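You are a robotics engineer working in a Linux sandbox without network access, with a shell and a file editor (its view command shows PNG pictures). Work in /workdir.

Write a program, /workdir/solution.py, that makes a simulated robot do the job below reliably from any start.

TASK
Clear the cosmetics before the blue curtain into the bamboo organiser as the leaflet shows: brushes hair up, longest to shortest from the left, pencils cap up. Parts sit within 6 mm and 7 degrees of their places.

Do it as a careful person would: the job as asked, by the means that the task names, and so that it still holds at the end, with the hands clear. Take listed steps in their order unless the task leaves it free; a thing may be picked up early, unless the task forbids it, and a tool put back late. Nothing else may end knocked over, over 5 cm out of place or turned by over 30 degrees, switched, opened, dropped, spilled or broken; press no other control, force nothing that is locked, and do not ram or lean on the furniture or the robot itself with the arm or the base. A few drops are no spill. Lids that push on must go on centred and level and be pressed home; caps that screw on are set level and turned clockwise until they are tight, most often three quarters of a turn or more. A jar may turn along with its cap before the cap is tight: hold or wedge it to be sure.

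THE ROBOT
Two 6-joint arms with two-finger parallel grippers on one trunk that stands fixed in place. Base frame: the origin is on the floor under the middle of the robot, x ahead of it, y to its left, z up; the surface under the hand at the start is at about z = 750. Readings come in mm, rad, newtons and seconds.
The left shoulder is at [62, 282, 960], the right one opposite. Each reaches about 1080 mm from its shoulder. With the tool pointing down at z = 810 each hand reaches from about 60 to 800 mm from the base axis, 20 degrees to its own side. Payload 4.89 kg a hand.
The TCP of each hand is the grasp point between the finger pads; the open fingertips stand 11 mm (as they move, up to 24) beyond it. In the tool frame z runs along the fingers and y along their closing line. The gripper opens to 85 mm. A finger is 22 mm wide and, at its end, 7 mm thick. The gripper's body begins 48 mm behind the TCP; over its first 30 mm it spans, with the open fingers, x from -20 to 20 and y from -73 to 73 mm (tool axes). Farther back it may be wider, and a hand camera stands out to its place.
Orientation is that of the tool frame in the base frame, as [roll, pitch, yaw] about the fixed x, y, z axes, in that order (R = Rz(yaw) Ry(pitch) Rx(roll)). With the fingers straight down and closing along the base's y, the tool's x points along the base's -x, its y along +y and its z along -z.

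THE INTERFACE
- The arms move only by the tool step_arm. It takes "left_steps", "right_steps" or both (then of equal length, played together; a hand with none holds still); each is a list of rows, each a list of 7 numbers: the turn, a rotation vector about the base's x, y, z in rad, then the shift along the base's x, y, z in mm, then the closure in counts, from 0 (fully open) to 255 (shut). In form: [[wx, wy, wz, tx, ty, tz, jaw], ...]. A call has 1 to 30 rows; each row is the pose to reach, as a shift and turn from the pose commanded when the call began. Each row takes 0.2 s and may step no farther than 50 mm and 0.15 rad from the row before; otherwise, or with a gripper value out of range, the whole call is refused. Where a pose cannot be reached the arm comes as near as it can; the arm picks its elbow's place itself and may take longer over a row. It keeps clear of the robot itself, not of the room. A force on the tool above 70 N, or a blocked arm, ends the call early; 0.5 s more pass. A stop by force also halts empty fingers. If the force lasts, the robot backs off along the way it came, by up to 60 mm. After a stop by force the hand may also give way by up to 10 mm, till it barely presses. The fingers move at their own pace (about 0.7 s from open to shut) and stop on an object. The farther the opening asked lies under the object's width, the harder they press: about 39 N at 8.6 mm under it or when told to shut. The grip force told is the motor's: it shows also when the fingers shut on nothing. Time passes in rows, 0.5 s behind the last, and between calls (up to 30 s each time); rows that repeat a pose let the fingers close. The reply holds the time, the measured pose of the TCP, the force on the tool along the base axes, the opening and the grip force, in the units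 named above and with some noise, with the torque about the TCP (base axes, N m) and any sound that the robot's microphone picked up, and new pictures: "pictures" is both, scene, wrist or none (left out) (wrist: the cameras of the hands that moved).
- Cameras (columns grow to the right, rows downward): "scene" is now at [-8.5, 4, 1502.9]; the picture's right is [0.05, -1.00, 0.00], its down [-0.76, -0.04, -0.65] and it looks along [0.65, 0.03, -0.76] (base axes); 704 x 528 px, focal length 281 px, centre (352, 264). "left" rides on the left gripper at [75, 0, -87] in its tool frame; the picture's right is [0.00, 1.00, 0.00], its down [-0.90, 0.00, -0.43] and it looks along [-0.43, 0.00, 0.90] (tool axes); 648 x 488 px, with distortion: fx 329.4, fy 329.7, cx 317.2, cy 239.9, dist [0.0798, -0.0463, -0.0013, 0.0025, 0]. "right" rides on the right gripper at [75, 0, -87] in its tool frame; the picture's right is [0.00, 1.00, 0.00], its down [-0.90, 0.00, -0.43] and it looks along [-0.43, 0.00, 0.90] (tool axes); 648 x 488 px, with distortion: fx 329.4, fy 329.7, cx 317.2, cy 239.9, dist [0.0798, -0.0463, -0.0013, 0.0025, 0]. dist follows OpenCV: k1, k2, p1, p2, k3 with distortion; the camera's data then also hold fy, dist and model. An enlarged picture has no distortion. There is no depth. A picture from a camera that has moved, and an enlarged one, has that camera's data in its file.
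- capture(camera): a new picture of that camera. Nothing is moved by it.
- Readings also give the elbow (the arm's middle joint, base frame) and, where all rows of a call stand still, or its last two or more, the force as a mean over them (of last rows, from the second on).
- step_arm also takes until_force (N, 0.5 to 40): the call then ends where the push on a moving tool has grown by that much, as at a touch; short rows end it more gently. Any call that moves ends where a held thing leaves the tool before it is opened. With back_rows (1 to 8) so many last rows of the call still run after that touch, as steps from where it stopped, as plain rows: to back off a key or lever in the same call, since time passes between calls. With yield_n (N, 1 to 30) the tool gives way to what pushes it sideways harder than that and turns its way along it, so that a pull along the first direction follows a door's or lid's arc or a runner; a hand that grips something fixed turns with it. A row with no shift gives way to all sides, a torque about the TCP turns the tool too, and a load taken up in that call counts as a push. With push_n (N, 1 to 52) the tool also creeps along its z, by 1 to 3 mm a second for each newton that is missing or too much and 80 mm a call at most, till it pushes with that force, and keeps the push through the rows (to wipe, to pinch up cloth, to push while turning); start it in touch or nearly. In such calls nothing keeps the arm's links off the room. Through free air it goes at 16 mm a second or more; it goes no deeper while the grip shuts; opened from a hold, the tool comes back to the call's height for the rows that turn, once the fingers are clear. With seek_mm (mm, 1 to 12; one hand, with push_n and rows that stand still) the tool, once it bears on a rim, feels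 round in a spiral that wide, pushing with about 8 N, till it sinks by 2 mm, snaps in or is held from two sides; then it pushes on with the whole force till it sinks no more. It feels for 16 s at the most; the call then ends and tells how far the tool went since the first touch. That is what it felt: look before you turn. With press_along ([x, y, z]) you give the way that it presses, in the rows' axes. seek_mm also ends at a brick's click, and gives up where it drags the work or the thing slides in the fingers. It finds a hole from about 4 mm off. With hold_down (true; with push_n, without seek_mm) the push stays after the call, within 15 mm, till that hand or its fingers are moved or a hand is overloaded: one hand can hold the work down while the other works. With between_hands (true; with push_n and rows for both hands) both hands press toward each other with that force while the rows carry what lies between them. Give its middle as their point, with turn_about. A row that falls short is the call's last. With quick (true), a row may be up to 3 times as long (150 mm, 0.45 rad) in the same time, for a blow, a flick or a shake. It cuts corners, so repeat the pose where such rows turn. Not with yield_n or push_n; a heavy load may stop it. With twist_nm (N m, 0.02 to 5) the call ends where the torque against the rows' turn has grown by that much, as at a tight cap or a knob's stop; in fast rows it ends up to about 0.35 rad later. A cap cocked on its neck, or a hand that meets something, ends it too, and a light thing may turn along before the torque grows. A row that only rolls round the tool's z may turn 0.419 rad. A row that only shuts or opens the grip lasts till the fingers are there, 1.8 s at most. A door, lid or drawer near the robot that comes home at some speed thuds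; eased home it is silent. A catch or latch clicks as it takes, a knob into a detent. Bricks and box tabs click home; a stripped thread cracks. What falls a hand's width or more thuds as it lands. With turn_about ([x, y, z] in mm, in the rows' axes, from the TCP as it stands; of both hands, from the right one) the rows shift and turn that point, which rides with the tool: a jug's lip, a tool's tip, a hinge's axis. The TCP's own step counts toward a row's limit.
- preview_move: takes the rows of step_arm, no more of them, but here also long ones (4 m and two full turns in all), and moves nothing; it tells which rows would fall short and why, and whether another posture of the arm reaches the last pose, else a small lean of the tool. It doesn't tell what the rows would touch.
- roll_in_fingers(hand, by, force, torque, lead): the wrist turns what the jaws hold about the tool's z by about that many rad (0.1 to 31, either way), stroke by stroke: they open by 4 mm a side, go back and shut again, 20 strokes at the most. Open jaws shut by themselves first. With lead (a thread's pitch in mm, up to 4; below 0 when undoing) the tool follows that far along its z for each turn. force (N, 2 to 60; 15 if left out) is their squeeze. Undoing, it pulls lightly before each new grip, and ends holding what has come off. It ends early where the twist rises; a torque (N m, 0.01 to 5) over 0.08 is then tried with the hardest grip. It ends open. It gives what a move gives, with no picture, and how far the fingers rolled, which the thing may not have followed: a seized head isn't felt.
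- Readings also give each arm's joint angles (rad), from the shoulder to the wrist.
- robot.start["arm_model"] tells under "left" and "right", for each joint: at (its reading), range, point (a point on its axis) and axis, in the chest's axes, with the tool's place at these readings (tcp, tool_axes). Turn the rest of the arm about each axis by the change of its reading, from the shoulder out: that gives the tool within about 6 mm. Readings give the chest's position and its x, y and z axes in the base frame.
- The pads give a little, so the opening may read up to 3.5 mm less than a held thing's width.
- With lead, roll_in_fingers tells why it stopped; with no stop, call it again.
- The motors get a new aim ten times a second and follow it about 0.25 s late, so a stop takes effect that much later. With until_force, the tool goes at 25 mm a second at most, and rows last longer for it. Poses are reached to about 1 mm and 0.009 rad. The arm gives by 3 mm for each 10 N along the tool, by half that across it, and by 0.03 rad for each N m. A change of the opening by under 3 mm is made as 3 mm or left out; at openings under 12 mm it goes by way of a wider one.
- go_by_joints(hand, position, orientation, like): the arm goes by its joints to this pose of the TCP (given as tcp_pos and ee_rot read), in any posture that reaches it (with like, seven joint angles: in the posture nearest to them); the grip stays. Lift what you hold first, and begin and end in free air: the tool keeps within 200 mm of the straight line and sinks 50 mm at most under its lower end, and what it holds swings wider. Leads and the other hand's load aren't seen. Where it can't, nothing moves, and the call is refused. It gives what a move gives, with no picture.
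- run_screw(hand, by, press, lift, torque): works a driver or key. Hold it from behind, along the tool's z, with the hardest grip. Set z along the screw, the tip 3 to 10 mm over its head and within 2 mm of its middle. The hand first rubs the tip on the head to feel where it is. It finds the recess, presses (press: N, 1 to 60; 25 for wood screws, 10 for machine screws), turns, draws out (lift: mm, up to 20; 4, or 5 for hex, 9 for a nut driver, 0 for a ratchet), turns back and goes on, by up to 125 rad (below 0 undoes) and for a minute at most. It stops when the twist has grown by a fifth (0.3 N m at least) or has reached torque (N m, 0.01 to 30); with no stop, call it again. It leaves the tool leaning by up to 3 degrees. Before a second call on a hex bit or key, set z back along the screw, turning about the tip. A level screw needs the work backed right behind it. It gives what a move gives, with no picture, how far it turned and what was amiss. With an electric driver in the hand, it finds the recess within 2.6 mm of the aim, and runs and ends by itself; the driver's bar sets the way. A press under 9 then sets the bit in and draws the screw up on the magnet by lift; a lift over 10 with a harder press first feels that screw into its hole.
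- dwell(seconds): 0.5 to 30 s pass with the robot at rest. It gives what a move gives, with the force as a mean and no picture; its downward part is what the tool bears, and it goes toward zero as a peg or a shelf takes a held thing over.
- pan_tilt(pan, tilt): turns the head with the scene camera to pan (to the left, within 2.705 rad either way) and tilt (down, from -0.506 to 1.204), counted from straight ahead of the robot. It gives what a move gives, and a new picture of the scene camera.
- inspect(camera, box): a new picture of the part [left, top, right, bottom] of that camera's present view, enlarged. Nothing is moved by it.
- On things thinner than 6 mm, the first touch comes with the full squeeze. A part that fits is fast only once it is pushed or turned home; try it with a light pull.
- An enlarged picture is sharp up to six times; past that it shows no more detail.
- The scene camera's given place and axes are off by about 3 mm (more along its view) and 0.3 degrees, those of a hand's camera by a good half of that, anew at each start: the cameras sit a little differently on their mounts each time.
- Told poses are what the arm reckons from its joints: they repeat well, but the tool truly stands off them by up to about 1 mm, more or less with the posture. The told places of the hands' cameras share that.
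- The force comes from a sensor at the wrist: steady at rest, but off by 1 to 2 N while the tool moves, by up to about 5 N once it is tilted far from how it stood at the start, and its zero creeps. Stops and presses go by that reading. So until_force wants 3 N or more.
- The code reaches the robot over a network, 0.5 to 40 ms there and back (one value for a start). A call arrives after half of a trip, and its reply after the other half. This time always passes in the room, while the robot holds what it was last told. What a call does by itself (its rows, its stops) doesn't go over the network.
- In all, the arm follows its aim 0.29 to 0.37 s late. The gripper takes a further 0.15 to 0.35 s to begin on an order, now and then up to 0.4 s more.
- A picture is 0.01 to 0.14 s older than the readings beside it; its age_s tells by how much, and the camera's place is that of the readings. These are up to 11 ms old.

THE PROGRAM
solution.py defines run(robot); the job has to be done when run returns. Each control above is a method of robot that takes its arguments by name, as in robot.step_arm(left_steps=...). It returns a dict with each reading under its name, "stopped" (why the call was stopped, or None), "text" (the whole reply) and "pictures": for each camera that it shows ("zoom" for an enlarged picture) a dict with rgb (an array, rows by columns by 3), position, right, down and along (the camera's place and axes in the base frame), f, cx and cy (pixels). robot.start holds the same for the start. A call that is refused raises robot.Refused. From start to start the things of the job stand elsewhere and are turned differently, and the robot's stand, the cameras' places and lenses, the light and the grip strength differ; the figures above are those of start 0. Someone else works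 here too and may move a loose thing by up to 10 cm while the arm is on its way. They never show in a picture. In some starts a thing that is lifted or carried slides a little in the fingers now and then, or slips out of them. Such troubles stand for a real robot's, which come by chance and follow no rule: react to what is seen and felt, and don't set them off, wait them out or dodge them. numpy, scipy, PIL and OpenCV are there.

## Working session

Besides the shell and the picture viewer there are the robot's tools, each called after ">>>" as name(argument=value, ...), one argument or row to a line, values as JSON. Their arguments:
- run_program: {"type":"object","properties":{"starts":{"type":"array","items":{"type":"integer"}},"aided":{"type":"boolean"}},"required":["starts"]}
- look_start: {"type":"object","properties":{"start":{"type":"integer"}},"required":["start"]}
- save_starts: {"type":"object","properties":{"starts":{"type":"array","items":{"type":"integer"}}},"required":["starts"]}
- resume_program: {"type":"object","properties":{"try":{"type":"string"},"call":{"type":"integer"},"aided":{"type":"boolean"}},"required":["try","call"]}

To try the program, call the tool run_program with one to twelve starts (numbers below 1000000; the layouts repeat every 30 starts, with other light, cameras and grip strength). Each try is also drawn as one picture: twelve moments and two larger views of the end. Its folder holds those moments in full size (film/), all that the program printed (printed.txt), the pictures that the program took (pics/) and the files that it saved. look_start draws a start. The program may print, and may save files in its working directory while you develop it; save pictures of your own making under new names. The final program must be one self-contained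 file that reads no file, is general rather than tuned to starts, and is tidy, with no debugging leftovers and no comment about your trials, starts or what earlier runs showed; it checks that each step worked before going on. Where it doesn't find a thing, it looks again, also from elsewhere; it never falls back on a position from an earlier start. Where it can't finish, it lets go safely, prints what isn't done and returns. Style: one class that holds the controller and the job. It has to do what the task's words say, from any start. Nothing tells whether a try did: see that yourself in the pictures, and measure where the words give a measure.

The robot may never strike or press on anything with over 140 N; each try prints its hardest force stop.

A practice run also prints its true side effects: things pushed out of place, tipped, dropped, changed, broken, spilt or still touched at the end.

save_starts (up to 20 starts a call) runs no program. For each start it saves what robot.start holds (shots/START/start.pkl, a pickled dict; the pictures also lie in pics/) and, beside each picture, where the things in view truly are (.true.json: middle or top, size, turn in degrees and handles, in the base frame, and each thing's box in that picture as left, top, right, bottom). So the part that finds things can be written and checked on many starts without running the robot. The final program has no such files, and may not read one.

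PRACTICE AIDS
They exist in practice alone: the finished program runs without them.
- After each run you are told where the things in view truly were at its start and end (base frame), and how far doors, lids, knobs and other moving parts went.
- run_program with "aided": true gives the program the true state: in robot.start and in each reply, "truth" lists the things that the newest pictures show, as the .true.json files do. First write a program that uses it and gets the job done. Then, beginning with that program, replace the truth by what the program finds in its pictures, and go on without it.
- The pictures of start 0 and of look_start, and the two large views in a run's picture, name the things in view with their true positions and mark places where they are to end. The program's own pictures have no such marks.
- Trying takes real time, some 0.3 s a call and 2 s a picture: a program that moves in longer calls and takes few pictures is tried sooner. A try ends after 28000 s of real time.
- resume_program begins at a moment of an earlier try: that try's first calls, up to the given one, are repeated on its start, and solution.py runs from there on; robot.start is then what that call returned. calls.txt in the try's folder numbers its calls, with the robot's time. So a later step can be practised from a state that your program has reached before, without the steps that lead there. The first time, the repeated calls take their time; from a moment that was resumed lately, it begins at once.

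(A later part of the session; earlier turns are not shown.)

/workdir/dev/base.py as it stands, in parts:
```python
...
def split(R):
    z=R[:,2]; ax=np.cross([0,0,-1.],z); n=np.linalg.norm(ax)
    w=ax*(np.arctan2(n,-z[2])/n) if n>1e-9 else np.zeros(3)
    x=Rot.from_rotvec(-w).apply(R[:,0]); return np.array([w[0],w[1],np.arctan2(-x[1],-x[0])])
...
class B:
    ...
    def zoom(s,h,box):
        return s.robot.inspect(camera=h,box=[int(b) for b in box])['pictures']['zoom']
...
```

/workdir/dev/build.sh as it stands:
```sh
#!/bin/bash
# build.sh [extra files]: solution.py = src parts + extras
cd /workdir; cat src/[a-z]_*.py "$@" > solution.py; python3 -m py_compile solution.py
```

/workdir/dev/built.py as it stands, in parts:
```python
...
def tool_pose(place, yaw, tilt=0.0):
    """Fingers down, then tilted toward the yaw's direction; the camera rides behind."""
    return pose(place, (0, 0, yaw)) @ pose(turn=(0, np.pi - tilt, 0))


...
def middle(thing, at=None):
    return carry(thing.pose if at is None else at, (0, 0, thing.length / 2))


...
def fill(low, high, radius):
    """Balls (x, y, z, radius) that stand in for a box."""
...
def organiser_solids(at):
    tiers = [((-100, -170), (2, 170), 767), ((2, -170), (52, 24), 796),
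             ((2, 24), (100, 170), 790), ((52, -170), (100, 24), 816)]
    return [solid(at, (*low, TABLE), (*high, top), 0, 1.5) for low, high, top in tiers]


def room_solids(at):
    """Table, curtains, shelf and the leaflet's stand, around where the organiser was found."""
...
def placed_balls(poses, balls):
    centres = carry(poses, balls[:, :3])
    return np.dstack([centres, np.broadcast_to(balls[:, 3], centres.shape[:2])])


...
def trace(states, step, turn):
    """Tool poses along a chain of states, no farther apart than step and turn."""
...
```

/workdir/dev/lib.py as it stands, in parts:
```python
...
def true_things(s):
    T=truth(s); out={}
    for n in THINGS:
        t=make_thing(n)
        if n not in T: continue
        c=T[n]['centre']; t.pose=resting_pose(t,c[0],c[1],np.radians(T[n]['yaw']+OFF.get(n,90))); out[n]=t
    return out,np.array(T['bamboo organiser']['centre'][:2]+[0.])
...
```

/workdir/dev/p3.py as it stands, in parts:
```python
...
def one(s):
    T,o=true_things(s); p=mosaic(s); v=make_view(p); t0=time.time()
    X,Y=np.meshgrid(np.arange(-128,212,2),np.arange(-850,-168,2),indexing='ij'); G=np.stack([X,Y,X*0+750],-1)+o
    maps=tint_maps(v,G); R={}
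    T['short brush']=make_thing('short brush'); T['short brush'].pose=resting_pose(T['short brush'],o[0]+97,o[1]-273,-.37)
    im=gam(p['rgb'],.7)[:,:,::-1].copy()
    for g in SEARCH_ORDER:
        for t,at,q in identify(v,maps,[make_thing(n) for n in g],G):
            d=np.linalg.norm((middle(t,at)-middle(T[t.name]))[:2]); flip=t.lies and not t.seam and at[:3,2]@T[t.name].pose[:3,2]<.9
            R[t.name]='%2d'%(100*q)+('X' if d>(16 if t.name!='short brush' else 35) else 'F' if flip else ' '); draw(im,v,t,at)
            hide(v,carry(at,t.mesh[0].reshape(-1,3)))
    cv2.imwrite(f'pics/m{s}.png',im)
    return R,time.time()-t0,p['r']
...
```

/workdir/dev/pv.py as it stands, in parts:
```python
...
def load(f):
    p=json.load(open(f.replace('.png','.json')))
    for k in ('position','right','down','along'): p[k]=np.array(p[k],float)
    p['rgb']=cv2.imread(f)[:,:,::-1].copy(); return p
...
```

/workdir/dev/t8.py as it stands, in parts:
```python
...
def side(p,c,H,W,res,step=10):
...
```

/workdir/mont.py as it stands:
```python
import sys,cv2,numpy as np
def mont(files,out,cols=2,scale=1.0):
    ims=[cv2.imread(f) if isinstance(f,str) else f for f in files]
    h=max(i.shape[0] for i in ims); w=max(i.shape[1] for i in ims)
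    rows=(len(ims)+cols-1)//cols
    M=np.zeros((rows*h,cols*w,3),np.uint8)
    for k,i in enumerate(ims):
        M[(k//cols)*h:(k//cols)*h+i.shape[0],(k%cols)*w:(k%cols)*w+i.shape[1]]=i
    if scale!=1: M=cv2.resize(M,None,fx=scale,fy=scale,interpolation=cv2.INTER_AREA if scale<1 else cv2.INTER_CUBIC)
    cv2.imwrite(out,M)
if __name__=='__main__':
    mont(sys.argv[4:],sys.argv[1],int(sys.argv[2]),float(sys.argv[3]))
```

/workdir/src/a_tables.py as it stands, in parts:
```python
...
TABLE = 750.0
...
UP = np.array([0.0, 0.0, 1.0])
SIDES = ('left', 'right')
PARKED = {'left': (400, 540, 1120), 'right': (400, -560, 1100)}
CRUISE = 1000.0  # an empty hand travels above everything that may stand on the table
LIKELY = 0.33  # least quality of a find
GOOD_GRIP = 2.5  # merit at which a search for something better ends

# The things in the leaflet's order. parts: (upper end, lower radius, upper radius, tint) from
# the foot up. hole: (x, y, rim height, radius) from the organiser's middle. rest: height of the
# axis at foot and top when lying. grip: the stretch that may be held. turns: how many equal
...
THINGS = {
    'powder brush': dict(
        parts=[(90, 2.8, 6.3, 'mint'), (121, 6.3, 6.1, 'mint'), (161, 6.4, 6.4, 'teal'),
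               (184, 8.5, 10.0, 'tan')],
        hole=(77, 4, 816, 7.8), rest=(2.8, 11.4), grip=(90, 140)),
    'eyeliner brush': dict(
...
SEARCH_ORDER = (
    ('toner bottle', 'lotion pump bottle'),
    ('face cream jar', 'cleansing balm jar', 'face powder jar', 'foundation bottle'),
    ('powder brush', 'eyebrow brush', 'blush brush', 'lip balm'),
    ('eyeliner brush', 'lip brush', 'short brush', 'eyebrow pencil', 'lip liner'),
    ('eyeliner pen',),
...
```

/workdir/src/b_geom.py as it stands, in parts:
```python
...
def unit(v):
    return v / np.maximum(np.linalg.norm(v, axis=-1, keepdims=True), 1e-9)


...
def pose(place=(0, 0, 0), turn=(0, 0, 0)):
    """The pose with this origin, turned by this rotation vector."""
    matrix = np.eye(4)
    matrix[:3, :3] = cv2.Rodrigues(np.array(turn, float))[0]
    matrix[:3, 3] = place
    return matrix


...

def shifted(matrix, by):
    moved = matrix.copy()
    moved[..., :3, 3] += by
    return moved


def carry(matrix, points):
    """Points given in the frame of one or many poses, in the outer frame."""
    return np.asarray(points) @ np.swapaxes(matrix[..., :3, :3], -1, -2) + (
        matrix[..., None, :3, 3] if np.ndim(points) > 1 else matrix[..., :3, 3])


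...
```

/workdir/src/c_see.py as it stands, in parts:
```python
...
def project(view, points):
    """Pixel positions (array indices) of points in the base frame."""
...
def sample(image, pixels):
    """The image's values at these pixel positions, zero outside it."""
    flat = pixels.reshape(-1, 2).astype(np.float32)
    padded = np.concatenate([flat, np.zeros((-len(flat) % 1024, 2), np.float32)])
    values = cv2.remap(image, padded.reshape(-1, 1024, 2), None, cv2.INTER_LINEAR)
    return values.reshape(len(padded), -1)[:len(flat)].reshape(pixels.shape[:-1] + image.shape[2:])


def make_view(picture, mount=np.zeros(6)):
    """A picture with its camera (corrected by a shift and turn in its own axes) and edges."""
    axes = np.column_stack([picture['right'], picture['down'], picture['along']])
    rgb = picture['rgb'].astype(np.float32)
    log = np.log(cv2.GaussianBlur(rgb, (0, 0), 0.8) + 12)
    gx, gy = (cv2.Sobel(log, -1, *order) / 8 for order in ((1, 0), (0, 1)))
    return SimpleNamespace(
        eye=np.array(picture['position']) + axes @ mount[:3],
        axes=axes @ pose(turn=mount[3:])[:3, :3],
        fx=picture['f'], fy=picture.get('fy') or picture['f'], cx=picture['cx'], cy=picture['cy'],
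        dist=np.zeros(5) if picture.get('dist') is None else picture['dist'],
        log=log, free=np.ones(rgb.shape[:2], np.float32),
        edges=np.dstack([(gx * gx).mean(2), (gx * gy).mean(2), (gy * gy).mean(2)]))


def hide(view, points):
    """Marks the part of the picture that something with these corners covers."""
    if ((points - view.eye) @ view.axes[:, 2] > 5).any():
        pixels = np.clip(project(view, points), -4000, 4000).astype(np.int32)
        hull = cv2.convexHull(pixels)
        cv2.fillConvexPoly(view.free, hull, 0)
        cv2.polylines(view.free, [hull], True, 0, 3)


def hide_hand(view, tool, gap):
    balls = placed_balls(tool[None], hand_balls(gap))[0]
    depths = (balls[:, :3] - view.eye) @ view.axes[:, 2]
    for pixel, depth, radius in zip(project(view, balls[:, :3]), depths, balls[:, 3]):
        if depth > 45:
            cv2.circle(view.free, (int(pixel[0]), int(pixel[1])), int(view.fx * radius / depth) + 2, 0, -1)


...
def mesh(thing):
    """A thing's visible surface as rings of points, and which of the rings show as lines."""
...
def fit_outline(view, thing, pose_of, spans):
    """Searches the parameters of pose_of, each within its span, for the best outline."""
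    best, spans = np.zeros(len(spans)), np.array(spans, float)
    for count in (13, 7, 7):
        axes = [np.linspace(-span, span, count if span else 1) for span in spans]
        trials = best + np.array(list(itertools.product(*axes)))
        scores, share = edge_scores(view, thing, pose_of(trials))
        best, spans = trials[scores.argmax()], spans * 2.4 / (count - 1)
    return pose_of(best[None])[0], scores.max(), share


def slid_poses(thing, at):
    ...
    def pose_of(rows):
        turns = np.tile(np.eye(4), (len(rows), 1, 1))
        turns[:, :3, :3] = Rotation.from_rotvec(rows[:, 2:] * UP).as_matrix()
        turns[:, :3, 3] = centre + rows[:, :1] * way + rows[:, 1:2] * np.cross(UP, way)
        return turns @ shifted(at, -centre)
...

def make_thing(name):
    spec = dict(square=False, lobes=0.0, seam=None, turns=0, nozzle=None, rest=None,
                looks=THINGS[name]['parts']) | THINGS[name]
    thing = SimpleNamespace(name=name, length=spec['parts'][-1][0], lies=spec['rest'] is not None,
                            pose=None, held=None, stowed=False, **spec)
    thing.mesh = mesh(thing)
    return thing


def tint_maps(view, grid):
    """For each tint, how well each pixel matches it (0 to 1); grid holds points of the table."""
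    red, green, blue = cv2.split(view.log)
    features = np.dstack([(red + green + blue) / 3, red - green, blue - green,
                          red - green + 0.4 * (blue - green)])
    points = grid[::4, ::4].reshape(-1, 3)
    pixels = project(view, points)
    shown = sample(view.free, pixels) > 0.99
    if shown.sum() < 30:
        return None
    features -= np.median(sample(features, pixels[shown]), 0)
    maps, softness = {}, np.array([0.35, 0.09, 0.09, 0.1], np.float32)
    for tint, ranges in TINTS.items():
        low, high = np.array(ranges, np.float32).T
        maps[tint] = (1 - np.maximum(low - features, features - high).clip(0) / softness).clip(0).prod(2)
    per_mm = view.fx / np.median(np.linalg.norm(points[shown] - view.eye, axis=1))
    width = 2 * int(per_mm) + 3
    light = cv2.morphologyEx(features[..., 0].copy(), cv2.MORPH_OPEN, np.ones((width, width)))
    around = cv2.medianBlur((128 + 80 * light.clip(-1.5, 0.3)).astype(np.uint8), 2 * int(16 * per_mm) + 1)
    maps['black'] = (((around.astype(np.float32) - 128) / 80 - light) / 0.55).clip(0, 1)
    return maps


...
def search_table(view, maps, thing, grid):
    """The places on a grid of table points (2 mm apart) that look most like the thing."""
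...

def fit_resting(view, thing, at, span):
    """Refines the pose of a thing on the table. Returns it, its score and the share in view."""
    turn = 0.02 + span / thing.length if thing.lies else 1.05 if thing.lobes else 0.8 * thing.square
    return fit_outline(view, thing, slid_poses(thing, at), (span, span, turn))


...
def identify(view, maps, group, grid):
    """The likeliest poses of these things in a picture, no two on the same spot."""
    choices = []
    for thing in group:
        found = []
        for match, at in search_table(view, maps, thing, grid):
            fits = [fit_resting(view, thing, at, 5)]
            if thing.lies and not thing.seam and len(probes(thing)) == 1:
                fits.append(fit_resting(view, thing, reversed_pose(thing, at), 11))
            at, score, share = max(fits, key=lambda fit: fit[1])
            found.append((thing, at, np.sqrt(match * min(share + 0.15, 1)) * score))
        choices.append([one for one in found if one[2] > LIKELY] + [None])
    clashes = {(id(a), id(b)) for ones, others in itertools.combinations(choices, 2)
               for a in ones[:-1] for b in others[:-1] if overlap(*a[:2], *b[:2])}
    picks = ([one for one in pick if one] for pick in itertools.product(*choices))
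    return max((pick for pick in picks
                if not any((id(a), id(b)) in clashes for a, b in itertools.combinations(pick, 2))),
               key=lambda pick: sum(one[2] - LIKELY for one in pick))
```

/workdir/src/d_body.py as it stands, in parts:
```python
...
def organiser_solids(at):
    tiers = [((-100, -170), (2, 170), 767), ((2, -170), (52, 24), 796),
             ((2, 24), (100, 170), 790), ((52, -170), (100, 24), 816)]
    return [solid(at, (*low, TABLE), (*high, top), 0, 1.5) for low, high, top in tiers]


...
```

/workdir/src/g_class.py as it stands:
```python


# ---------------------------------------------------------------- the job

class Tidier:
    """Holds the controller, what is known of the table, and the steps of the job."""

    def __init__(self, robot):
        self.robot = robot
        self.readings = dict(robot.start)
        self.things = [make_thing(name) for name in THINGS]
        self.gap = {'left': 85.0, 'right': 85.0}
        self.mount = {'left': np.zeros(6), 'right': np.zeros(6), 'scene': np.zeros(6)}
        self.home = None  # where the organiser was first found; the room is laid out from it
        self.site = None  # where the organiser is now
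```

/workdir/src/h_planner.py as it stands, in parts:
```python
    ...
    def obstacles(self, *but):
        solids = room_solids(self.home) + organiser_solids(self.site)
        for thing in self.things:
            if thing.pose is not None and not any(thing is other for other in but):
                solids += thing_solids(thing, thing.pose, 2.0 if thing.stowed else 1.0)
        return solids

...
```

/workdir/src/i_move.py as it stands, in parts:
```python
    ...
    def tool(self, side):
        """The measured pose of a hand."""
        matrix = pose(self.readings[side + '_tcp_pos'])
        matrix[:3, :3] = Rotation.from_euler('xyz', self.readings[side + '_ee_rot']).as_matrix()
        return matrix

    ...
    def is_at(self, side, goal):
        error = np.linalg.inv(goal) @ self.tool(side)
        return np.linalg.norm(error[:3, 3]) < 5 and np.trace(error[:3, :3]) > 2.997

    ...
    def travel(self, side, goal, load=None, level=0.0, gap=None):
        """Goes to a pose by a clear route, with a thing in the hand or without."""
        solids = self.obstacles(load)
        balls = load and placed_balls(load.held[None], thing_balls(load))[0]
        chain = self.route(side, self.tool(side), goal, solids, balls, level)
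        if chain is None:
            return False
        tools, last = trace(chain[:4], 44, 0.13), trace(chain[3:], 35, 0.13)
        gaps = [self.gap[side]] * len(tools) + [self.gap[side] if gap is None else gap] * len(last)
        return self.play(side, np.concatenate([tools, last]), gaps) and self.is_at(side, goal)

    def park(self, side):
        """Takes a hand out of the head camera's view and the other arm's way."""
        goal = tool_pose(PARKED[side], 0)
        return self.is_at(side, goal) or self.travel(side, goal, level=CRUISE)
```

View /workdir/pics/a.png

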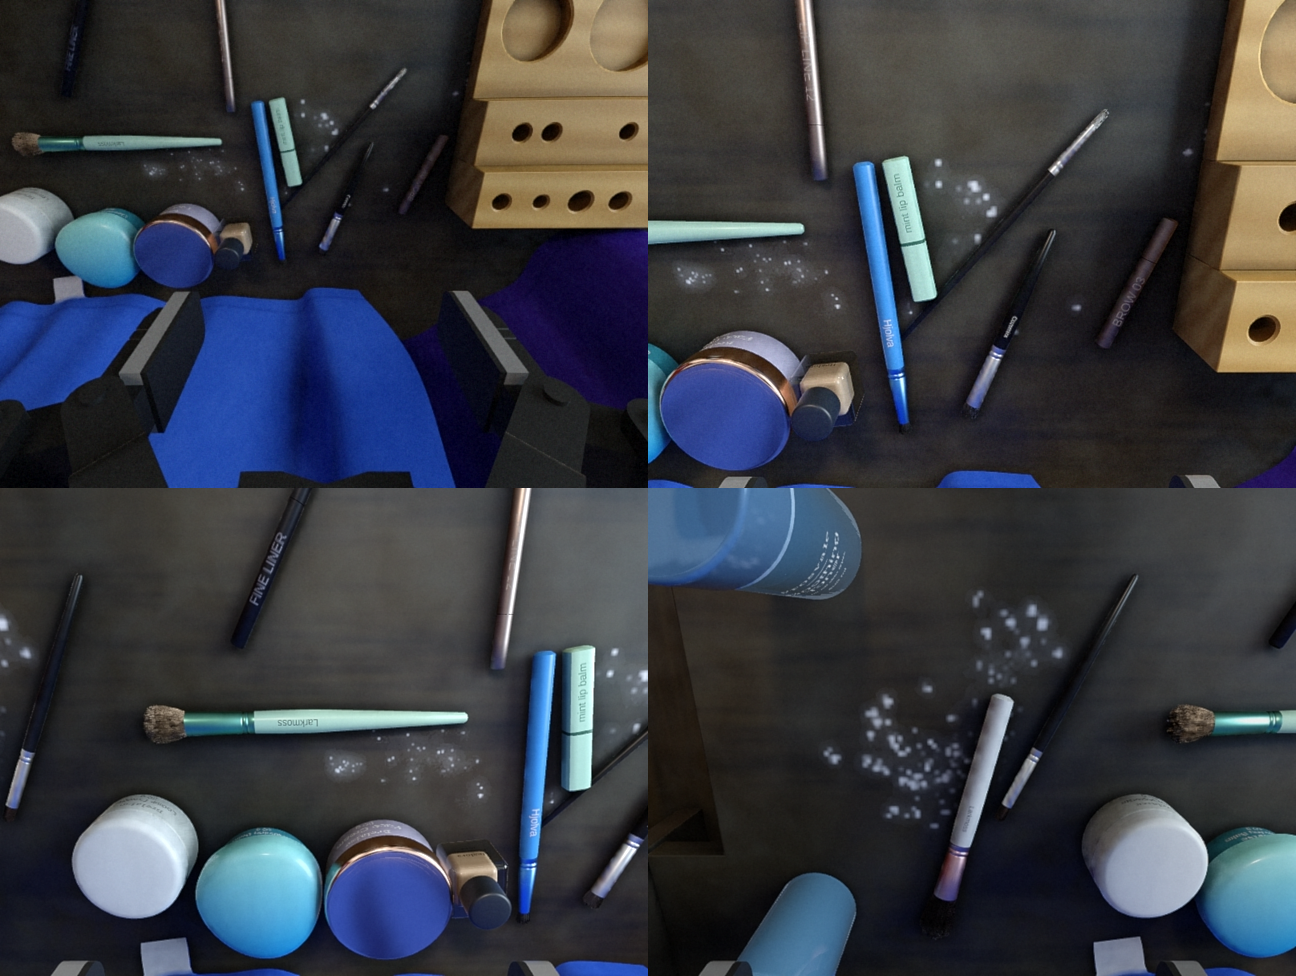

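```bash
cd /workdir && ls runs/007_start1/pics/*.png runs/008_start1/pics/*.png runs/01[0-3]*/pics/*.png | xargs -n1 basename | tr '\n' ' '; python3 mont.py pics/a.png 3 0.8 runs/007_start1/pics/01[02345]_*.png runs/007_start1/pics/016_zoom.png
```

```text
000_left.png 000_right.png 000_scene.png 003_zoom.png 004_zoom.png 005_zoom.png 006_zoom.png 007_zoom.png 008_zoom.png 009_zoom.png 010_left.png 012_zoom.png 013_zoom.png 014_zoom.png 015_zoom.png 016_zoom.png 017_zoom.png 019_left.png 020_zoom.png 021_left.png 023_zoom.png 024_left.png 025_zoom.png 026_left.png 027_zoom.png 000_left.png 000_right.png 000_scene.png 003_right.png 003_scene.png 004_zoom.png 007_zoom.png 008_left.png 010_zoom.png 011_zoom.png 014_zoom.png 017_zoom.png 033_right.png 035_right.png 039_left.png 041_left.png 000_left.png 000_right.png 000_scene.png 003_zoom.png 006_zoom.png 008_zoom.png 010_zoom.png 013_zoom.png 015_zoom.png 019_zoom.png 021_zoom.png 024_zoom.png 026_zoom.png 000_left.png 000_right.png 000_scene.png 060_left.png 066_left.png 069_left.png 069_scene.png 070_zoom.png 073_left.png 076_left.png 082_left.png 088_left.png 092_left.png 092_scene.png 093_zoom.png 096_left.png 099_left.png 104_left.png 109_left.png 112_left.png 112_scene.png 113_zoom.png 116_left.png 119_left.png 000_left.png 000_right.png 000_scene.png 004_right.png 006_zoom.png 009_right.png 010_zoom.png 014_right.png 015_zoom.png 018_right.png 020_zoom.png 023_right.png 025_zoom.png 028_right.png 029_zoom.png 033_right.png 034_zoom.png 038_right.png 039_zoom.png 043_right.png 044_zoom.png 047_right.png 049_zoom.png 052_right.png 053_zoom.png 057_right.png 058_zoom.png 063_left.png 064_zoom.png 000_left.png 000_right.png 000_scene.png 038_zoom.png 041_right.png 047_right.png 053_right.png 059_right.png 066_right.png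 072_right.png 078_right.png 084_right.png 090_right.png 095_right.png 
```

View /workdir/pics/a.png

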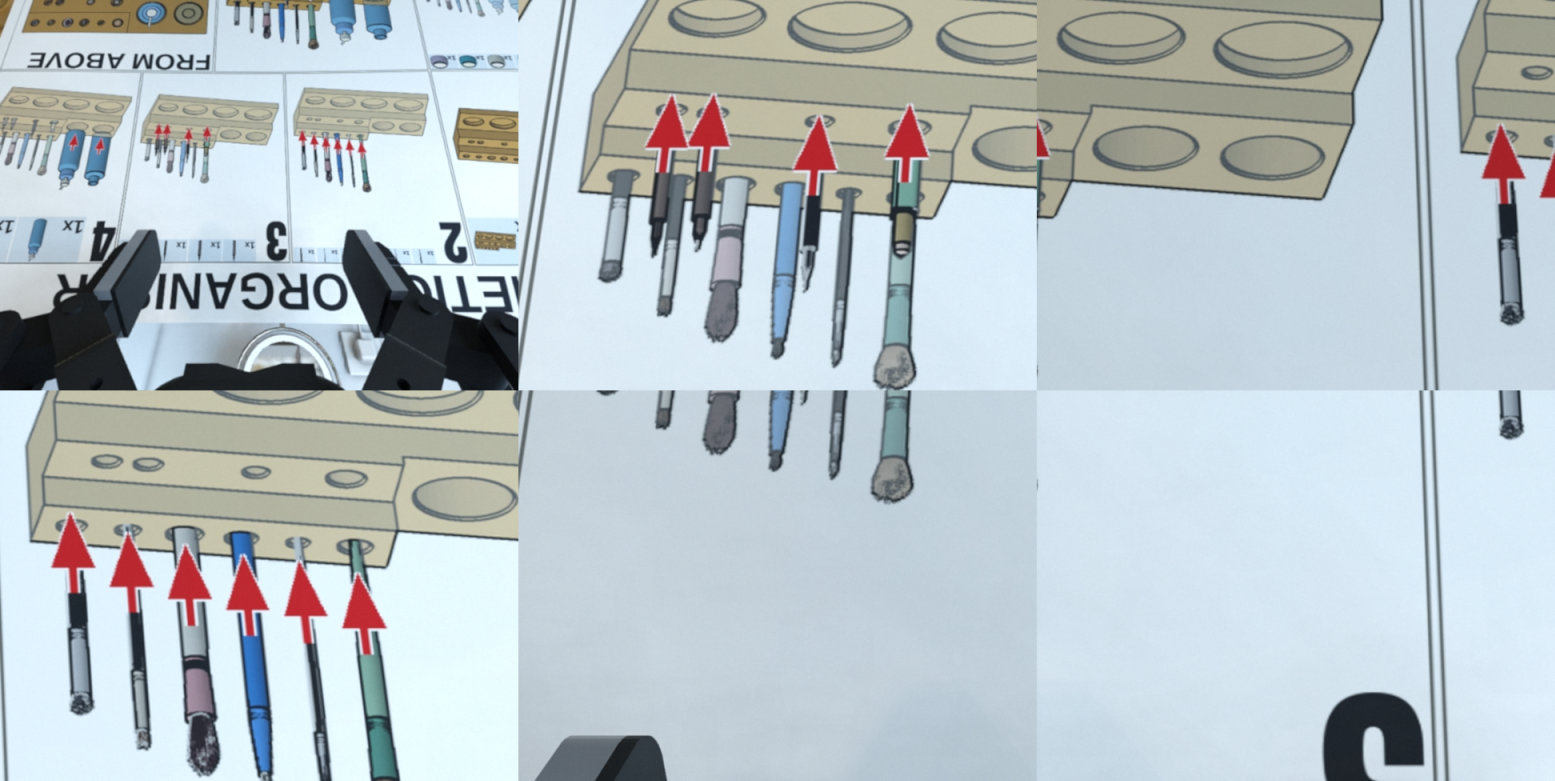

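```bash
cd /workdir && python3 - <<'E'
import re
p='src/a_tables.py'; s=open(p).read()
s=s.replace("""
# The things in the leaflet's order.""","""
# The organiser's steps: two corners, from its middle, and the height of the top.
TIERS = (((-100, -170), (2, 170), 767), ((2, -170), (52, 24), 796),
         ((2, 24), (100, 170), 790), ((52, -170), (100, 24), 816))

# The things in the leaflet's order.""")
open(p,'w').write(s)
p='src/d_body.py'; s=open(p).read()
s=s.replace("""    tiers = [((-100, -170), (2, 170), 767), ((2, -170), (52, 24), 796),
             ((2, 24), (100, 170), 790), ((52, -170), (100, 24), 816)]
""","").replace("for low, high, top in tiers]","for low, high, top in TIERS]")
open(p,'w').write(s)
p='src/c_see.py'; s=open(p).read()
old=s[s.index("def make_view"):s.index("def hide(view")]
new='''def make_view(picture):
    """A picture with its camera, its edges, and a mask of what is not hidden."""
    rgb = picture['rgb'].astype(np.float32)
    log = np.log(cv2.GaussianBlur(rgb, (0, 0), 0.8) + 12)
    gx, gy = (cv2.Sobel(log, -1, *order) / 8 for order in ((1, 0), (0, 1)))
    return SimpleNamespace(
        eye=np.array(picture['position']),
        axes=np.column_stack([picture['right'], picture['down'], picture['along']]),
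        fx=picture['f'], fy=picture.get('fy') or picture['f'], cx=picture['cx'], cy=picture['cy'],
        dist=np.zeros(5) if picture.get('dist') is None else picture['dist'],
        log=log, free=np.ones(rgb.shape[:2], np.float32),
        edges=np.dstack([(gx * gx).mean(2), (gx * gy).mean(2), (gy * gy).mean(2)]))


def remounted(view, mount):
    """The view with its camera shifted and turned in its own axes, and a mask of its own."""
    return SimpleNamespace(**vars(view) | dict(
        eye=view.eye + view.axes @ mount[:3], axes=view.axes @ pose(turn=mount[3:])[:3, :3],
        free=view.free.copy()))


'''
s=s.replace(old,new); open(p,'w').write(s)
E
cat > src/cb_organiser.py <<'E'


# ---------------------------------------------------------------- seeing the organiser

def find_bamboo(view):
    """The organiser's rough pose, from where its colour fills its shape, or None."""
    red, green, blue = cv2.split(view.log)
    wood = ((red - blue > 0.42) & (green - blue > 0.25) & (red > green) & (red > 4.3))
    wood = cv2.GaussianBlur(wood.astype(np.float32), (0, 0), 1)
    inside = np.array([(x, y, top) for low, high, top in TIERS
                       for x in np.linspace(low[0] + 5, high[0] - 5, 3)
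                       for y in np.linspace(low[1] + 5, high[1] - 5, 7)])
    around = np.array([(x, y, z) for x, z in ((-110, TABLE), (114, 816)) for y in range(-160, 161, 20)]
                      + [(x, y, TABLE + 20 * (y > 0)) for x in range(-90, 1, 10) for y in (-182, 182)])
    best, spans = np.array([600.0, 300.0, 0.0]), np.array([300, 400, 0.3])
    for counts in (41, 55, 5), (13, 13, 13), (9, 9, 9):
        trials = best + np.array(list(itertools.product(*map(np.linspace, -spans, spans, counts))))
        poses = flat_poses(trials)
        scores = (sample(wood, project(view, carry(poses, inside))).mean(1)
                  - 0.7 * sample(wood, project(view, carry(poses, around))).mean(1))
        best, spans = trials[scores.argmax()], spans * 2.6 / (np.array(counts) - 1)
    return poses[scores.argmax()] if scores.max() > 0.35 else None


def organiser_edges(eye):
    """Points on the organiser's edges for an eye in its frame, and the way to the lighter side."""
    angles = np.linspace(0, 2 * np.pi, 24, endpoint=False)
    outward = np.column_stack([np.cos(angles), np.sin(angles), 0 * angles])
    holes = [spec['hole'] for spec in THINGS.values() if spec['hole'][2] > TIERS[0][2]]
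    points = [(x, y, rim - 1) + radius * outward for x, y, rim, radius in holes]
    ways = [outward] * len(holes)
    for (low, high, top), axis, sign in itertools.product(TIERS, (0, 1), (-1, 1)):
        edge = (low if sign < 0 else high)[axis]
        if sign * edge == (100, 170)[axis]:
            line = np.linspace((*low, top), (*high, top), int(high[1 - axis] - low[1 - axis]) // 6)[1:-1]
            line[:, axis] = edge
            if sign * (eye[axis] - edge) > 0:
                line[:, 2] = TABLE
            points.append(line)
            ways.append(np.tile(-sign * np.eye(3)[axis], (len(line), 1)))
    return np.concatenate(points), np.concatenate(ways)


def match_edges(view, site, reach):
    """Pairs the organiser's edge points with the steps to light that lie within reach of them."""
    points, ways = organiser_edges(carry(np.linalg.inv(site), view.eye))
    offsets = np.linspace(-reach, reach, 61)
    lines = carry(site, points[:, None] + offsets[:, None] * ways[:, None])
    pixels = project(view, lines)
    run = pixels[:, -1] - pixels[:, 0]
    slopes = np.gradient(sample(view.log[..., 0], pixels), offsets, axis=1)
    slopes /= np.maximum(np.linalg.norm(run, axis=1) / reach / 2, 0.5)[:, None]
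    peaks, rows = slopes.argmax(1), np.arange(len(points))
    shown = (sample(view.free, pixels) > 0.99).all(1)
    found = shown & (slopes[rows, peaks] > 0.07) & (peaks > 0) & (peaks < 60)
    tangents = np.cross(UP, ways)
    along = unit(project(view, carry(site, points + tangents)) - project(view, carry(site, points)))
    across = along[:, ::-1] * (1, -1) * (np.linalg.norm(lines[:, 30] - view.eye, axis=1) / view.fx)[:, None]
    return SimpleNamespace(points=points[found], pixels=pixels[rows, peaks][found],
                           across=across[found], shown=shown.sum())


def fit_organiser(views, site, site_spread, mount_spread, reaches=(4, 4, 3, 2, 1.5)):
    """Fits the organiser's pose and the camera's mount; the spreads tell how far each may be off.

    Returns both, and the least share of the edges in any view that the fit explains.
    """
    spreads = np.r_[site_spread, np.multiply(mount_spread, (1, 1, 1, 0.002, 0.002, 0.002))]

    def state(x):
        change = x * spreads
        return site @ pose(change[:3], change[3] * UP), change[4:]

    def misses(x):
        at, mount = state(x)
        return [((project(remounted(view, mount), carry(at, match.points)) - match.pixels)
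                 * match.across).sum(1) for view, match in zip(views, matches)]

    x = np.zeros(10)
    for reach in reaches:
        at, mount = state(x)
        matches = [match_edges(remounted(view, mount), at, reach) for view in views]
        x = least_squares(lambda x: np.concatenate(misses(x) + [0.7 * x]), x, loss='soft_l1',
                          f_scale=0.3, max_nfev=12, diff_step=None).x
    return (*state(x), min((np.abs(miss) < 0.7).sum() / max(match.shown, 30)
                           for miss, match in zip(misses(x), matches)))
E
python3 - <<'E'
p='/workdir/src/b_geom.py'; s=open(p).read()
s=s.replace('''def shifted(''','''def flat_poses(rows):
    """Poses for rows of x, y and yaw."""
    poses = np.tile(np.eye(4), (len(rows), 1, 1))
    poses[:, :3, :3] = Rotation.from_rotvec(rows[:, 2:] * UP).as_matrix()
    poses[:, :2, 3] = rows[:, :2]
    return poses


def shifted(''')
open(p,'w').write(s)
E
sed -i 's/src\/\[a-z\]_\*.py/src\/*.py/' dev/build.sh dev/lib.py; mv src/c_see.py src/ca_see.py; ls src; cat dev/build.sh; head -5 dev/lib.py
cat > dev/o1.py <<'E'
from lib import *
import time
def one(s):
    T,o=true_things(s); d=f'runs/009_start{s}/pics/'; t0=time.time()
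    sc=make_view(load(sorted(glob.glob(d+'*scene.png'))[1])); r=find_bamboo(sc); t1=time.time()
    fs=sorted(glob.glob(d+'*zoom.png'))[2:6]; views=[make_view(load(f)) for f in fs]
    site,mount,sup=fit_organiser(views,pose(o),(5,5,.3,.03),1.7)
    vs=[remounted(v,mount) for v in views]
    per=[fit_organiser([v],site,(1,1,1,.005),0,(2,1.5)) for v in vs]
    E={}
    for v in vs:
        m=match_edges(v,site,2.); miss=((project(v,carry(site,m.points))-m.pixels)*m.across).sum(1)
        for p,e in zip(m.points,miss):
            k=('x',p[0],p[2]) if abs(p[0])==100 else ('y',p[1],p[2]) if abs(p[1])==170 else ('ring',0,p[2]); E.setdefault(k,[]).append(e)
    print(s,(r[:2,3]-o[:2]).round(1),round(np.arctan2(r[1,0],r[0,0]),3),'%.1fs'%(t1-t0),site[:3,3]-o,round(site[1,0],4),mount*[1,1,1,1e3,1e3,1e3],round(sup,2),'%.1fs'%(time.time()-t1),'\n    ',*[(p[0][:3,3]-site[:3,3]).round(1) for p in per],np.array([p[2] for p in per]))
    return E
from multiprocessing import Pool
R=Pool(2).map(one,[0,1,2,3,5,7,10,13,18,22,27,28])
for k in sorted({k for E in R for k in E}):
    e=np.concatenate([E.get(k,[]) for E in R]); print(k,len(e),np.percentile(e,[25,50,75]))
E
export OMP_NUM_THREADS=1 OPENBLAS_NUM_THREADS=1; python3 dev/o1.py
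```

```text
a_tables.py
b_geom.py
ca_see.py
cb_organiser.py
d_body.py
e_plan.py
g_class.py
h_planner.py
i_move.py
#!/bin/bash
# build.sh [extra files]: solution.py = src parts + extras
cd /workdir; cat src/*.py "$@" > solution.py; python3 -m py_compile solution.py
import glob, json, os, sys
import numpy as np, cv2
sys.path+=['/workdir','/workdir/dev']
_src=''.join(open(f).read() for f in sorted(glob.glob('/workdir/src/*.py')))
open('/workdir/dev/built.py','w').write(_src)
('ring', 0, np.float64(789.0)) 1794 [-0.34 -0.12  0.08]
('ring', 0, np.float64(795.0)) 4326 [-0.38 -0.19  0.  ]
('ring', 0, np.float64(815.0)) 5800 [-0.4  -0.17  0.06]
('x', np.float64(-100.0), np.float64(750.0)) 4 [0.69 0.74 0.74]
('x', np.float64(-100.0), np.float64(767.0)) 1815 [-0.18 -0.08  0.08]
('x', np.float64(100.0), np.float64(790.0)) 757 [-0.35 -0.13  0.07]
('x', np.float64(100.0), np.float64(816.0)) 1135 [-0.38 -0.19  0.06]
('y', np.float64(-170.0), np.float64(767.0)) 511 [-0.73 -0.47 -0.3 ]
('y', np.float64(-170.0), np.float64(796.0)) 216 [-0.19  0.1   0.37]
('y', np.float64(-170.0), np.float64(816.0)) 213 [-0.19  0.    0.17]
('y', np.float64(170.0), np.float64(767.0)) 204 [-0.81 -0.51 -0.29]
('y', np.float64(170.0), np.float64(790.0)) 296 [-0.15  0.07  0.21]
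```

```bash
cd /workdir && python3 - <<'E'
p='/workdir/src/cb_organiser.py'; s=open(p).read()
s=s.replace("""    slopes = np.gradient(sample(view.log[..., 0], pixels), offsets, axis=1)
""","""    reds = np.exp(sample(view.log[..., 0], pixels))
    slopes = np.gradient(reds, offsets, axis=1) / reds.mean(1, keepdims=True)
""").replace(", diff_step=None","")
open(p,'w').write(s)
E
sed -i 's/np.array(\[p\[2\] for p in per\]))/np.array([p[2] for p in per]),flush=True)/' dev/o1.py
export OMP_NUM_THREADS=1 OPENBLAS_NUM_THREADS=1; python3 dev/o1.py
```

```text
0 [-2.7 -1.5] 0.0 0.2s [-1.15 -0.17 -0.17] -0.0021 [-1.03 -0.16  0.81 -1.03 -0.26  5.31] 0.76 0.4s 
     [0.  0.2 0.1] [ 0.  -0.1 -0. ] [-0.  -0.1  0. ] [ 0.1 -0.1 -0.1] [0.88 0.79 0.89 0.84]
2 [-10.2  -5.2] 0.022 0.2s [ 0.96 -1.23  0.16] -0.0043 [-1.23  1.26  0.07  0.55  0.21  2.59] 0.81 0.4s 
     [-0.  -0.  -0.1] [0.  0.1 0.1] [ 0. -0.  0.] [-0.1 -0.1  0. ] [0.89 0.82 0.9  0.87]
1 [-6.3 -0.2] 0.0 0.1s [ 0.29 -0.03 -0.55] -0.0025 [ 0.04  0.88 -1.78  0.17  3.95  3.04] 0.81 0.4s 
     [0.  0.2 0.3] [ 0.1 -0.1 -0.3] [-0.1 -0.  -0. ] [ 0.2 -0.1 -0.1] [0.9  0.85 0.95 0.83]
3 [-3.8 -4.8] 0.011 0.2s [ 1.01  0.16 -0.12] -0.0006 [ 1.11  0.26 -5.38  1.02  0.2  -0.59] 0.82 0.4s 
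     [ 0.  0. -0.] [ 0.1 -0.  -0.1] [ 0.  -0.   0.1] [ 0.1 -0.1 -0.1] [0.9  0.84 0.9  0.85]
5 [-6.3 -1.2] 0.0 0.1s [0.01 1.37 0.09] 0.0018 [ 1.65  0.5  -1.66  1.54 -1.95 -0.07] 0.77 0.4s 
     [ 0.   0.2 -0. ] [ 0.1 -0.1  0.1] [-0.  -0.1 -0.1] [-0.9 -0.   0.3] [0.88 0.85 0.92 0.9 ]
10 [-10.5   1.6] 0.0 0.1s [ 1.69 -0.73  0.6 ] 0.0004 [-0.85  0.4  -1.83  1.72 -1.77 -0.48] 0.76 0.4s 
     [-0.   0.2  0.1] [ 0.2 -0.2 -0.4] [-0.  -0.1 -0.1] [-1.7  0.1  0.6] [0.87 0.82 0.92 0.85]
7 [-4.6 -5.7] 0.0 0.1s [-1.16  0.03 -0.97] -0.0021 [-1.   -0.5   0.99  2.89  3.37  2.96] 0.8 0.4s 
     [ 0.1 -0.   0.2] [-0.  -0.  -0.2] [-0.1  0.1 -0.1] [ 0.4 -0.1 -0.2] [0.88 0.83 0.91 0.85]
13 [-4.2  6. ] -0.011 0.1s [-0.79  0.15 -0.84] -0.0009 [ 0.14 -0.66  0.79  0.06 -1.82 -0.39] 0.78 0.3s 
     [-0.   0.   0.1] [0. 0. 0.] [ 0. -0. -0.] [ 0.2 -0.1 -0.1] [0.9  0.8  0.9  0.93]
18 [-16.6 -11.5] 0.022 0.1s [-0.72  0.32 -0.33] 0.0005 [ 0.71 -0.42  0.07  3.93  0.72 -1.14] 0.8 0.4s 
     [ 0.1 -0.   0.1] [-0.1 -0.1 -0. ] [-0.1  0.  -0.3] [-0.2  0.1  0.1] [0.88 0.82 0.91 0.86]
27 [-10.5  -2.9] 0.0 0.1s [-0.33 -0.11 -0.08] -0.0036 [ 0.13 -1.14  2.61  1.99 -0.58  2.53] 0.8 0.4s 
     [ 0.  0. -0.] [0.  0.  0.1] [-0.  0.  0.] [ 0.  -0.1 -0. ] [0.91 0.8  0.95 0.95]
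22 [-5.9 -0.2] 0.022 0.1s [0.33 0.71 0.22] -0.0012 [1.73 2.71 0.39 0.29 0.96 1.08] 0.82 0.4s 
     [ 0.1 -0.   0. ] [-0.  -0.   0.1] [-0.   0.1 -0.2] [-0.6 -0.   0.2] [0.85 0.82 0.91 0.85]
28 [-0.5 -1.2] 0.0 0.1s [-0.96  0.09 -1.54] -0.0015 [ 0.16 -2.26  1.98 -1.51  0.48  2.6 ] 0.7 0.4s 
     [ 0.2  0.1 -0.1] [ 0.  -0.1 -0.1] [-0.1 -0.   0.3] [ 0.6 -0.2 -0.3] [0.91 0.82 0.95 0.77]
('ring', 0, np.float64(789.0)) 1769 [0.07 0.24 0.45]
('ring', 0, np.float64(795.0)) 4326 [0.06 0.28 0.52]
('ring', 0, np.float64(815.0)) 5809 [0.   0.28 0.53]
('x', np.float64(-100.0), np.float64(750.0)) 4 [0.29 0.37 0.45]
('x', np.float64(-100.0), np.float64(767.0)) 1818 [-0.08  0.08  0.23]
('x', np.float64(100.0), np.float64(790.0)) 763 [-0.11  0.06  0.22]
('x', np.float64(100.0), np.float64(816.0)) 1196 [0.   0.11 0.25]
('y', np.float64(-170.0), np.float64(767.0)) 526 [-0.55 -0.37 -0.17]
('y', np.float64(-170.0), np.float64(796.0)) 216 [0.   0.26 0.45]
('y', np.float64(-170.0), np.float64(816.0)) 215 [0.   0.15 0.31]
('y', np.float64(170.0), np.float64(767.0)) 205 [-0.68 -0.47 -0.25]
('y', np.float64(170.0), np.float64(790.0)) 297 [0.   0.1  0.22]
```

```bash
cd /workdir && python3 - <<'E'
p='/workdir/src/cb_organiser.py'; s=open(p).read()
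s=s.replace("reds = np.exp(sample(view.log[..., 0], pixels))","reds = np.exp(sample(view.log[..., 0], pixels) / 2)").replace("> 0.07)","> 0.035)")
open(p,'w').write(s)
p='/workdir/src/a_tables.py'; s=open(p).read()
s=s.replace("767","768").replace("GOOD_GRIP =","PRESENT = 0.36  # least outline score of a thing that is where it was expected\nGOOD_GRIP =")
open(p,'w').write(s)
p='/workdir/src/ca_see.py'; s=open(p).read()
s=s.replace('''        best, spans = trials[scores.argmax()], spans * 2.4 / (count - 1)
    return pose_of(best[None])[0], scores.max(), share''','''        pick = np.argmax(scores - 0.01 * ((trials / scale) ** 2).sum(1))
        best, spans = trials[pick], spans * 2.4 / (count - 1)
    return pose_of(best[None])[0], scores[pick], share''').replace('''    for count in (13, 7, 7):
''','''    scale = spans + 1e-6
    for count in (13, 7, 7):
''')
s=s.replace('''        turns = np.tile(np.eye(4), (len(rows), 1, 1))
        turns[:, :3, :3] = Rotation.from_rotvec(rows[:, 2:] * UP).as_matrix()
        turns[:, :3, 3]''','''        turns = flat_poses(rows)
        turns[:, :3, 3]''')
s=s.replace('''def fit_resting(view, thing, at, span):
    """Refines the pose of a thing on the table. Returns it, its score and the share in view."""
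    turn = 0.02 + span / thing.length if thing.lies else 1.05 if thing.lobes else 0.8 * thing.square
    return''','''def fit_resting(view, thing, at, span, any_turn=True):
    """Refines the pose of a thing on the table. Returns it, its score and the share in view."""
    if thing.lies:
        turn = 0.02 + span / thing.length
    elif thing.lobes or thing.square:
        turn = (1.05 if thing.lobes else 0.8) if any_turn else 0.08
    else:
        turn = 0.0
    return''')
s=s.replace('''pose=None, held=None, stowed=False, **spec)''','''pose=None, held=None, stowed=False, turn_known=False, decoys=[], **spec)''')
s=s.replace('''        for match, at in search_table(view, maps, thing, grid):
''','''        for match, at in search_table(view, maps, thing, grid):
            if any(np.linalg.norm(middle(thing, at) - decoy) < 12 for decoy in thing.decoys):
                continue
''')
s=s.replace('''def hide_hand(''','''def hide_thing(view, thing, at):
    hide(view, carry(at, thing.mesh[0][:, ::4].reshape(-1, 3)))


def hide_organiser(view, site):
    for low, high, top in TIERS:
        hide(view, carry(site, list(itertools.product(*zip((*low, TABLE), (*high, top))))))


def hide_hand(''')
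open(p,'w').write(s)
p='/workdir/src/i_move.py'; s=open(p).read()
s=s.replace('''        tools, last = trace(chain[:4], 44, 0.13), trace(chain[3:], 35, 0.13)
''','''        tools, last = trace(chain[:4], 44, 0.13), np.concatenate([trace(chain[3:], 35, 0.13), [goal]])
''')
open(p,'w').write(s)
E
cat > src/j_look.py <<'E'

    # ------------------------------------------------------------ looking

    def view(self, camera):
        """What a camera sees now."""
        picture = self.robot.capture(camera=camera)['pictures'][camera]
        return self.prepared(camera, picture)

    def prepared(self, camera, picture):
        view = remounted(make_view(picture), self.mount[camera])
        if camera in SIDES:
            hide_hand(view, self.tool(camera), self.readings[camera + '_grip_width'])
        return view

    def zoom(self, camera, view, points, most=4.0):
        """The part of a camera's present view that shows these points, enlarged."""
        pixels, size = project(view, points), np.array(view.free.shape[::-1])
        low, high = np.clip([pixels.min(0), pixels.max(0)], 0, size)
        half = size / 2 * np.clip(1.05 * np.max((high - low) / size), 1 / most, 0.98)
        centre = np.clip((low + high) / 2, half, size - half)
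        box = [int(edge) for edge in (*(centre - half), *(centre + half))]
        return self.prepared(camera, self.robot.inspect(camera=camera, box=box)['pictures']['zoom'])

    def head_mosaic(self, points):
        """The head's view of these points, put together from enlarged tiles."""
        pixels = project(self.head, points)
        size, tile = np.array(self.head.free.shape[::-1]), np.array([128, 96])
        low, high = np.clip([pixels.min(0), pixels.max(0)], 0, size)
        counts = np.ceil((high - low) / tile - 0.1).astype(int).clip(1)
        first = np.clip((low + high - counts * tile) / 2, 0, size - counts * tile).astype(int)
        corners = [[first + tile * (i, j) for i in range(counts[0])] for j in range(counts[1])]
        tiles = [[self.robot.inspect(camera='scene', box=np.r_[corner, corner + tile].tolist())
                  ['pictures']['zoom'] for corner in row] for row in corners]
        rgb = np.vstack([np.hstack([one['rgb'] for one in row]) for row in tiles])
        return self.prepared('scene', {**tiles[0][0], 'rgb': rgb})

    def masked(self, view, *but):
        """A copy of a view in which the organiser and the other known things are hidden."""
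        view = remounted(view, np.zeros(6))
        hide_organiser(view, self.site)
        for thing in self.things:
            if thing.pose is not None and thing not in but:
                hide_thing(view, thing, thing.pose)
        return view

    def find_organiser(self):
        """Finds the organiser with the head camera, turning the head if need be."""
        for pan, tilt in (0.0, 0.8), (0.4, 0.8), (0.0, 0.6), (-0.4, 0.8):
            self.head = self.prepared('scene', self.robot.pan_tilt(pan=pan, tilt=tilt)['pictures']['scene'])
            site = find_bamboo(self.head)
            if site is not None:
                close = self.zoom('scene', self.head, organiser_corners(site), 6.0)
                self.site = fit_organiser([close], site, (9, 9, 2, 0.04), 0, (12, 8, 6, 4, 3, 2))[0]
                return True
        return False

    def calibrate(self, side, stands, site_spread):
        """Looks at the organiser from several stands and fits it and the hand camera's mount."""
        views = []
        for place, yaw, tilt in stands:
            if self.travel(side, tool_pose(carry(self.site, place), yaw, tilt), level=CRUISE):
                views.append(self.zoom(side, self.view(side), organiser_corners(self.site)))
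        if len(views) < 2:
            return False
        reaches = (10, 7, 5, 4, 3, 2, 1.5) if max(site_spread) > 1 else (5, 4, 3, 2, 1.5)
        site, mount, support = fit_organiser(views, self.site, site_spread, 1.7, reaches)
        if support < 0.4:
            return False
        self.site, self.mount[side] = site, self.mount[side] + mount
        return True

    def measure_organiser(self):
        """Measures the organiser, and by it how the three cameras sit on their mounts."""
        for _ in range(3):
            self.park('right', 'left')
            if not self.find_organiser():
                return False
            if self.home is None:
                self.home = pose(self.site[:3, 3] * (1, 1, 0))
            if self.calibrate('left', LEFT_STANDS, (5, 5, 0.3, 0.03)):
                break
        else:
            return False
        if np.linalg.norm(self.site[:2, 3] - self.home[:2, 3]) < 18:
            self.home = pose(self.site[:3, 3] * (1, 1, 0))
        self.park('left')
        close = self.zoom('scene', self.head, organiser_corners(self.site), 6.0)
        self.mount['scene'] += fit_organiser([close], self.site, (0,) * 4, 3.0, (12, 8, 6, 4, 3, 2))[1]
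        self.calibrate('right', RIGHT_STANDS, (0.3, 0.3, 0.3, 0.001))
        return True

    def table_grid(self):
        """Points 2 mm apart on the table before the curtain."""
        x, y = np.meshgrid(np.arange(-128, 212, 2), np.arange(-850, -168, 2), indexing='ij')
        return np.dstack([x, y, 0 * x + TABLE]) + self.home[:3, 3]

    def missing(self):
        return [thing for thing in self.things if thing.pose is None and thing.held is None]

    def search(self, view):
        """Looks in a view for the things whose places are not known."""
        grid = self.table_grid()
        maps = self.missing() and tint_maps(self.masked(view), grid)
        for names in SEARCH_ORDER if maps else ():
            group = [thing for thing in self.missing() if thing.name in names]
            for thing, at, _ in identify(self.masked(view), maps, group, grid):
                thing.pose, thing.turn_known = at, False

    def survey(self):
        """Checks the whole table with the head camera, and looks for what is missing."""
        self.park('right', 'left')
        corners = self.table_grid()[[0, 0, -1, -1], [0, -1, 0, -1]]
        view = self.head_mosaic(np.concatenate([corners, corners + 150 * UP]))
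        for thing in self.things:
            if thing.pose is not None and not thing.stowed:
                _, score, share = fit_resting(self.masked(view, thing), thing, thing.pose, 4, False)
                if share > 0.5 and score < PRESENT:
                    thing.pose = None
        self.search(view)

    def look_down(self, side, point):
        """Takes a hand to where its camera looks down on a point of the table."""
        x = min(point[0] - 15, self.home[0, 3] + 110)
        return self.park(OTHER[side]) and self.travel(side, tool_pose((x, point[1], CRUISE), 0), gap=85)

    def nearer_hand(self, point):
        return 'left' if np.hypot(point[0] - 60, point[1] - 420) < 790 else 'right'
E
cat >> src/cb_organiser.py <<'E'


def organiser_corners(site):
    return carry(site, [(x, y, top) for low, high, top in TIERS for x, y in itertools.product(*zip(low, high))])
E
python3 - <<'E'
p='/workdir/src/a_tables.py'; s=open(p).read()
s=s.replace("PARKED =","OTHER = {'left': 'right', 'right': 'left'}\nPARKED =")
s=s.replace("""
# The things in the leaflet's order.""","""
# Where the hands stand to measure the organiser: place from its middle, yaw and tilt.
LEFT_STANDS = (((-10, -50, 990), 1.1, 0.0), ((-20, 0, 990), 0.0, 0.0),
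               ((-90, -60, 920), 0.0, 0.75), ((-20, 20, 990), -1.1, 0.0))
RIGHT_STANDS = (((0, -210, 1000), 1.5, 0.45), ((-110, -190, 1000), 0.8, 0.45))

# The things in the leaflet's order.""")
open(p,'w').write(s)
p='/workdir/src/i_move.py'; s=open(p).read()
s=s[:s.index("    def park(")]+'''    def park(self, *sides):
        """Takes hands out of the head camera's view and the other arm's way."""
        goals = {side: tool_pose(PARKED[side], 0) for side in sides}
        return all([self.is_at(side, goal) or self.travel(side, goal, level=CRUISE)
                    for side, goal in goals.items()])
'''
open(p,'w').write(s)
p='/workdir/src/h_planner.py'; s=open(p).read()
s=s.replace('''        solids = room_solids(self.home) + organiser_solids(self.site)
''','''        if self.home is None:
            return []
        solids = room_solids(self.home) + organiser_solids(self.site)
''').replace("not any(thing is other for other in but)","thing not in but")
open(p,'w').write(s)
p='/workdir/src/g_class.py'; s=open(p).read()
s+="        self.head = None  # the head camera's whole view\n"
open(p,'w').write(s)
p='/workdir/src/ca_see.py'; s=open(p).read()
old=s[s.index("def make_thing"):s.index("def tint_maps")]
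new='''class Thing:
    """One of the cosmetics: its row of THINGS, and what is known of it now."""

    square, lobes, seam, turns, nozzle, rest = False, 0.0, None, 0, None, None

    def __init__(self, name):
        self.name, self.looks = name, THINGS[name]['parts']
        vars(self).update(THINGS[name])
        self.length, self.lies, self.mesh = self.parts[-1][0], self.rest is not None, mesh(self)
        self.pose = None  # where it rests, if that is known
        self.held = None  # its pose in the tool frame while it is carried
        self.turn_known = False  # whether its cap's end, nozzle or label has been made out
        self.stowed = False
        self.decoys = []  # places where something else was taken for it


'''
s=s.replace(old,new); open(p,'w').write(s)
E
sed -i 's/make_thing(/Thing(/g' src/*.py dev/lib.py dev/p3.py dev/k*.py
cat > dev/x2.py <<'E'


import pickle
def run(robot):
    np.set_printoptions(suppress=True,precision=1,linewidth=150)
    j=Tidier(robot); D={'looks':[]}
    ok=j.measure_organiser()
    print(ok,j.site[:3,3],[(j.mount[k]*[1,1,1,1e3,1e3,1e3]) for k in j.mount])
    j.survey(); print('missing',[t.name for t in j.missing()])
    D.update(site=j.site,home=j.home,mount=j.mount,poses={t.name:t.pose for t in j.things})
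    for t in sorted([t for t in j.things if t.pose is not None and (t.seam or t.turns or 'eyeliner' in t.name or 'balm' in t.name)],key=lambda t:-middle(t)[1]):
        p=middle(t); h=j.nearer_hand(p)
        if not j.look_down(h,p): print('no look',t.name); continue
        v=j.view(h); j.zoom(h,v,placed_balls(t.pose[None],fill((-45,-45,0),(45,45,t.length),30))[0,:,:3] if not t.lies else np.array([carry(t.pose,(0,0,s))+d for s in (0,t.length) for d in (-15,15)]))
        D['looks'].append((t.name,h,j.tool(h)))
    pickle.dump(D,open('d.pkl','wb')); print(j.readings['t'])
E
dev/build.sh dev/x2.py && echo ok
```

```text
ok
```

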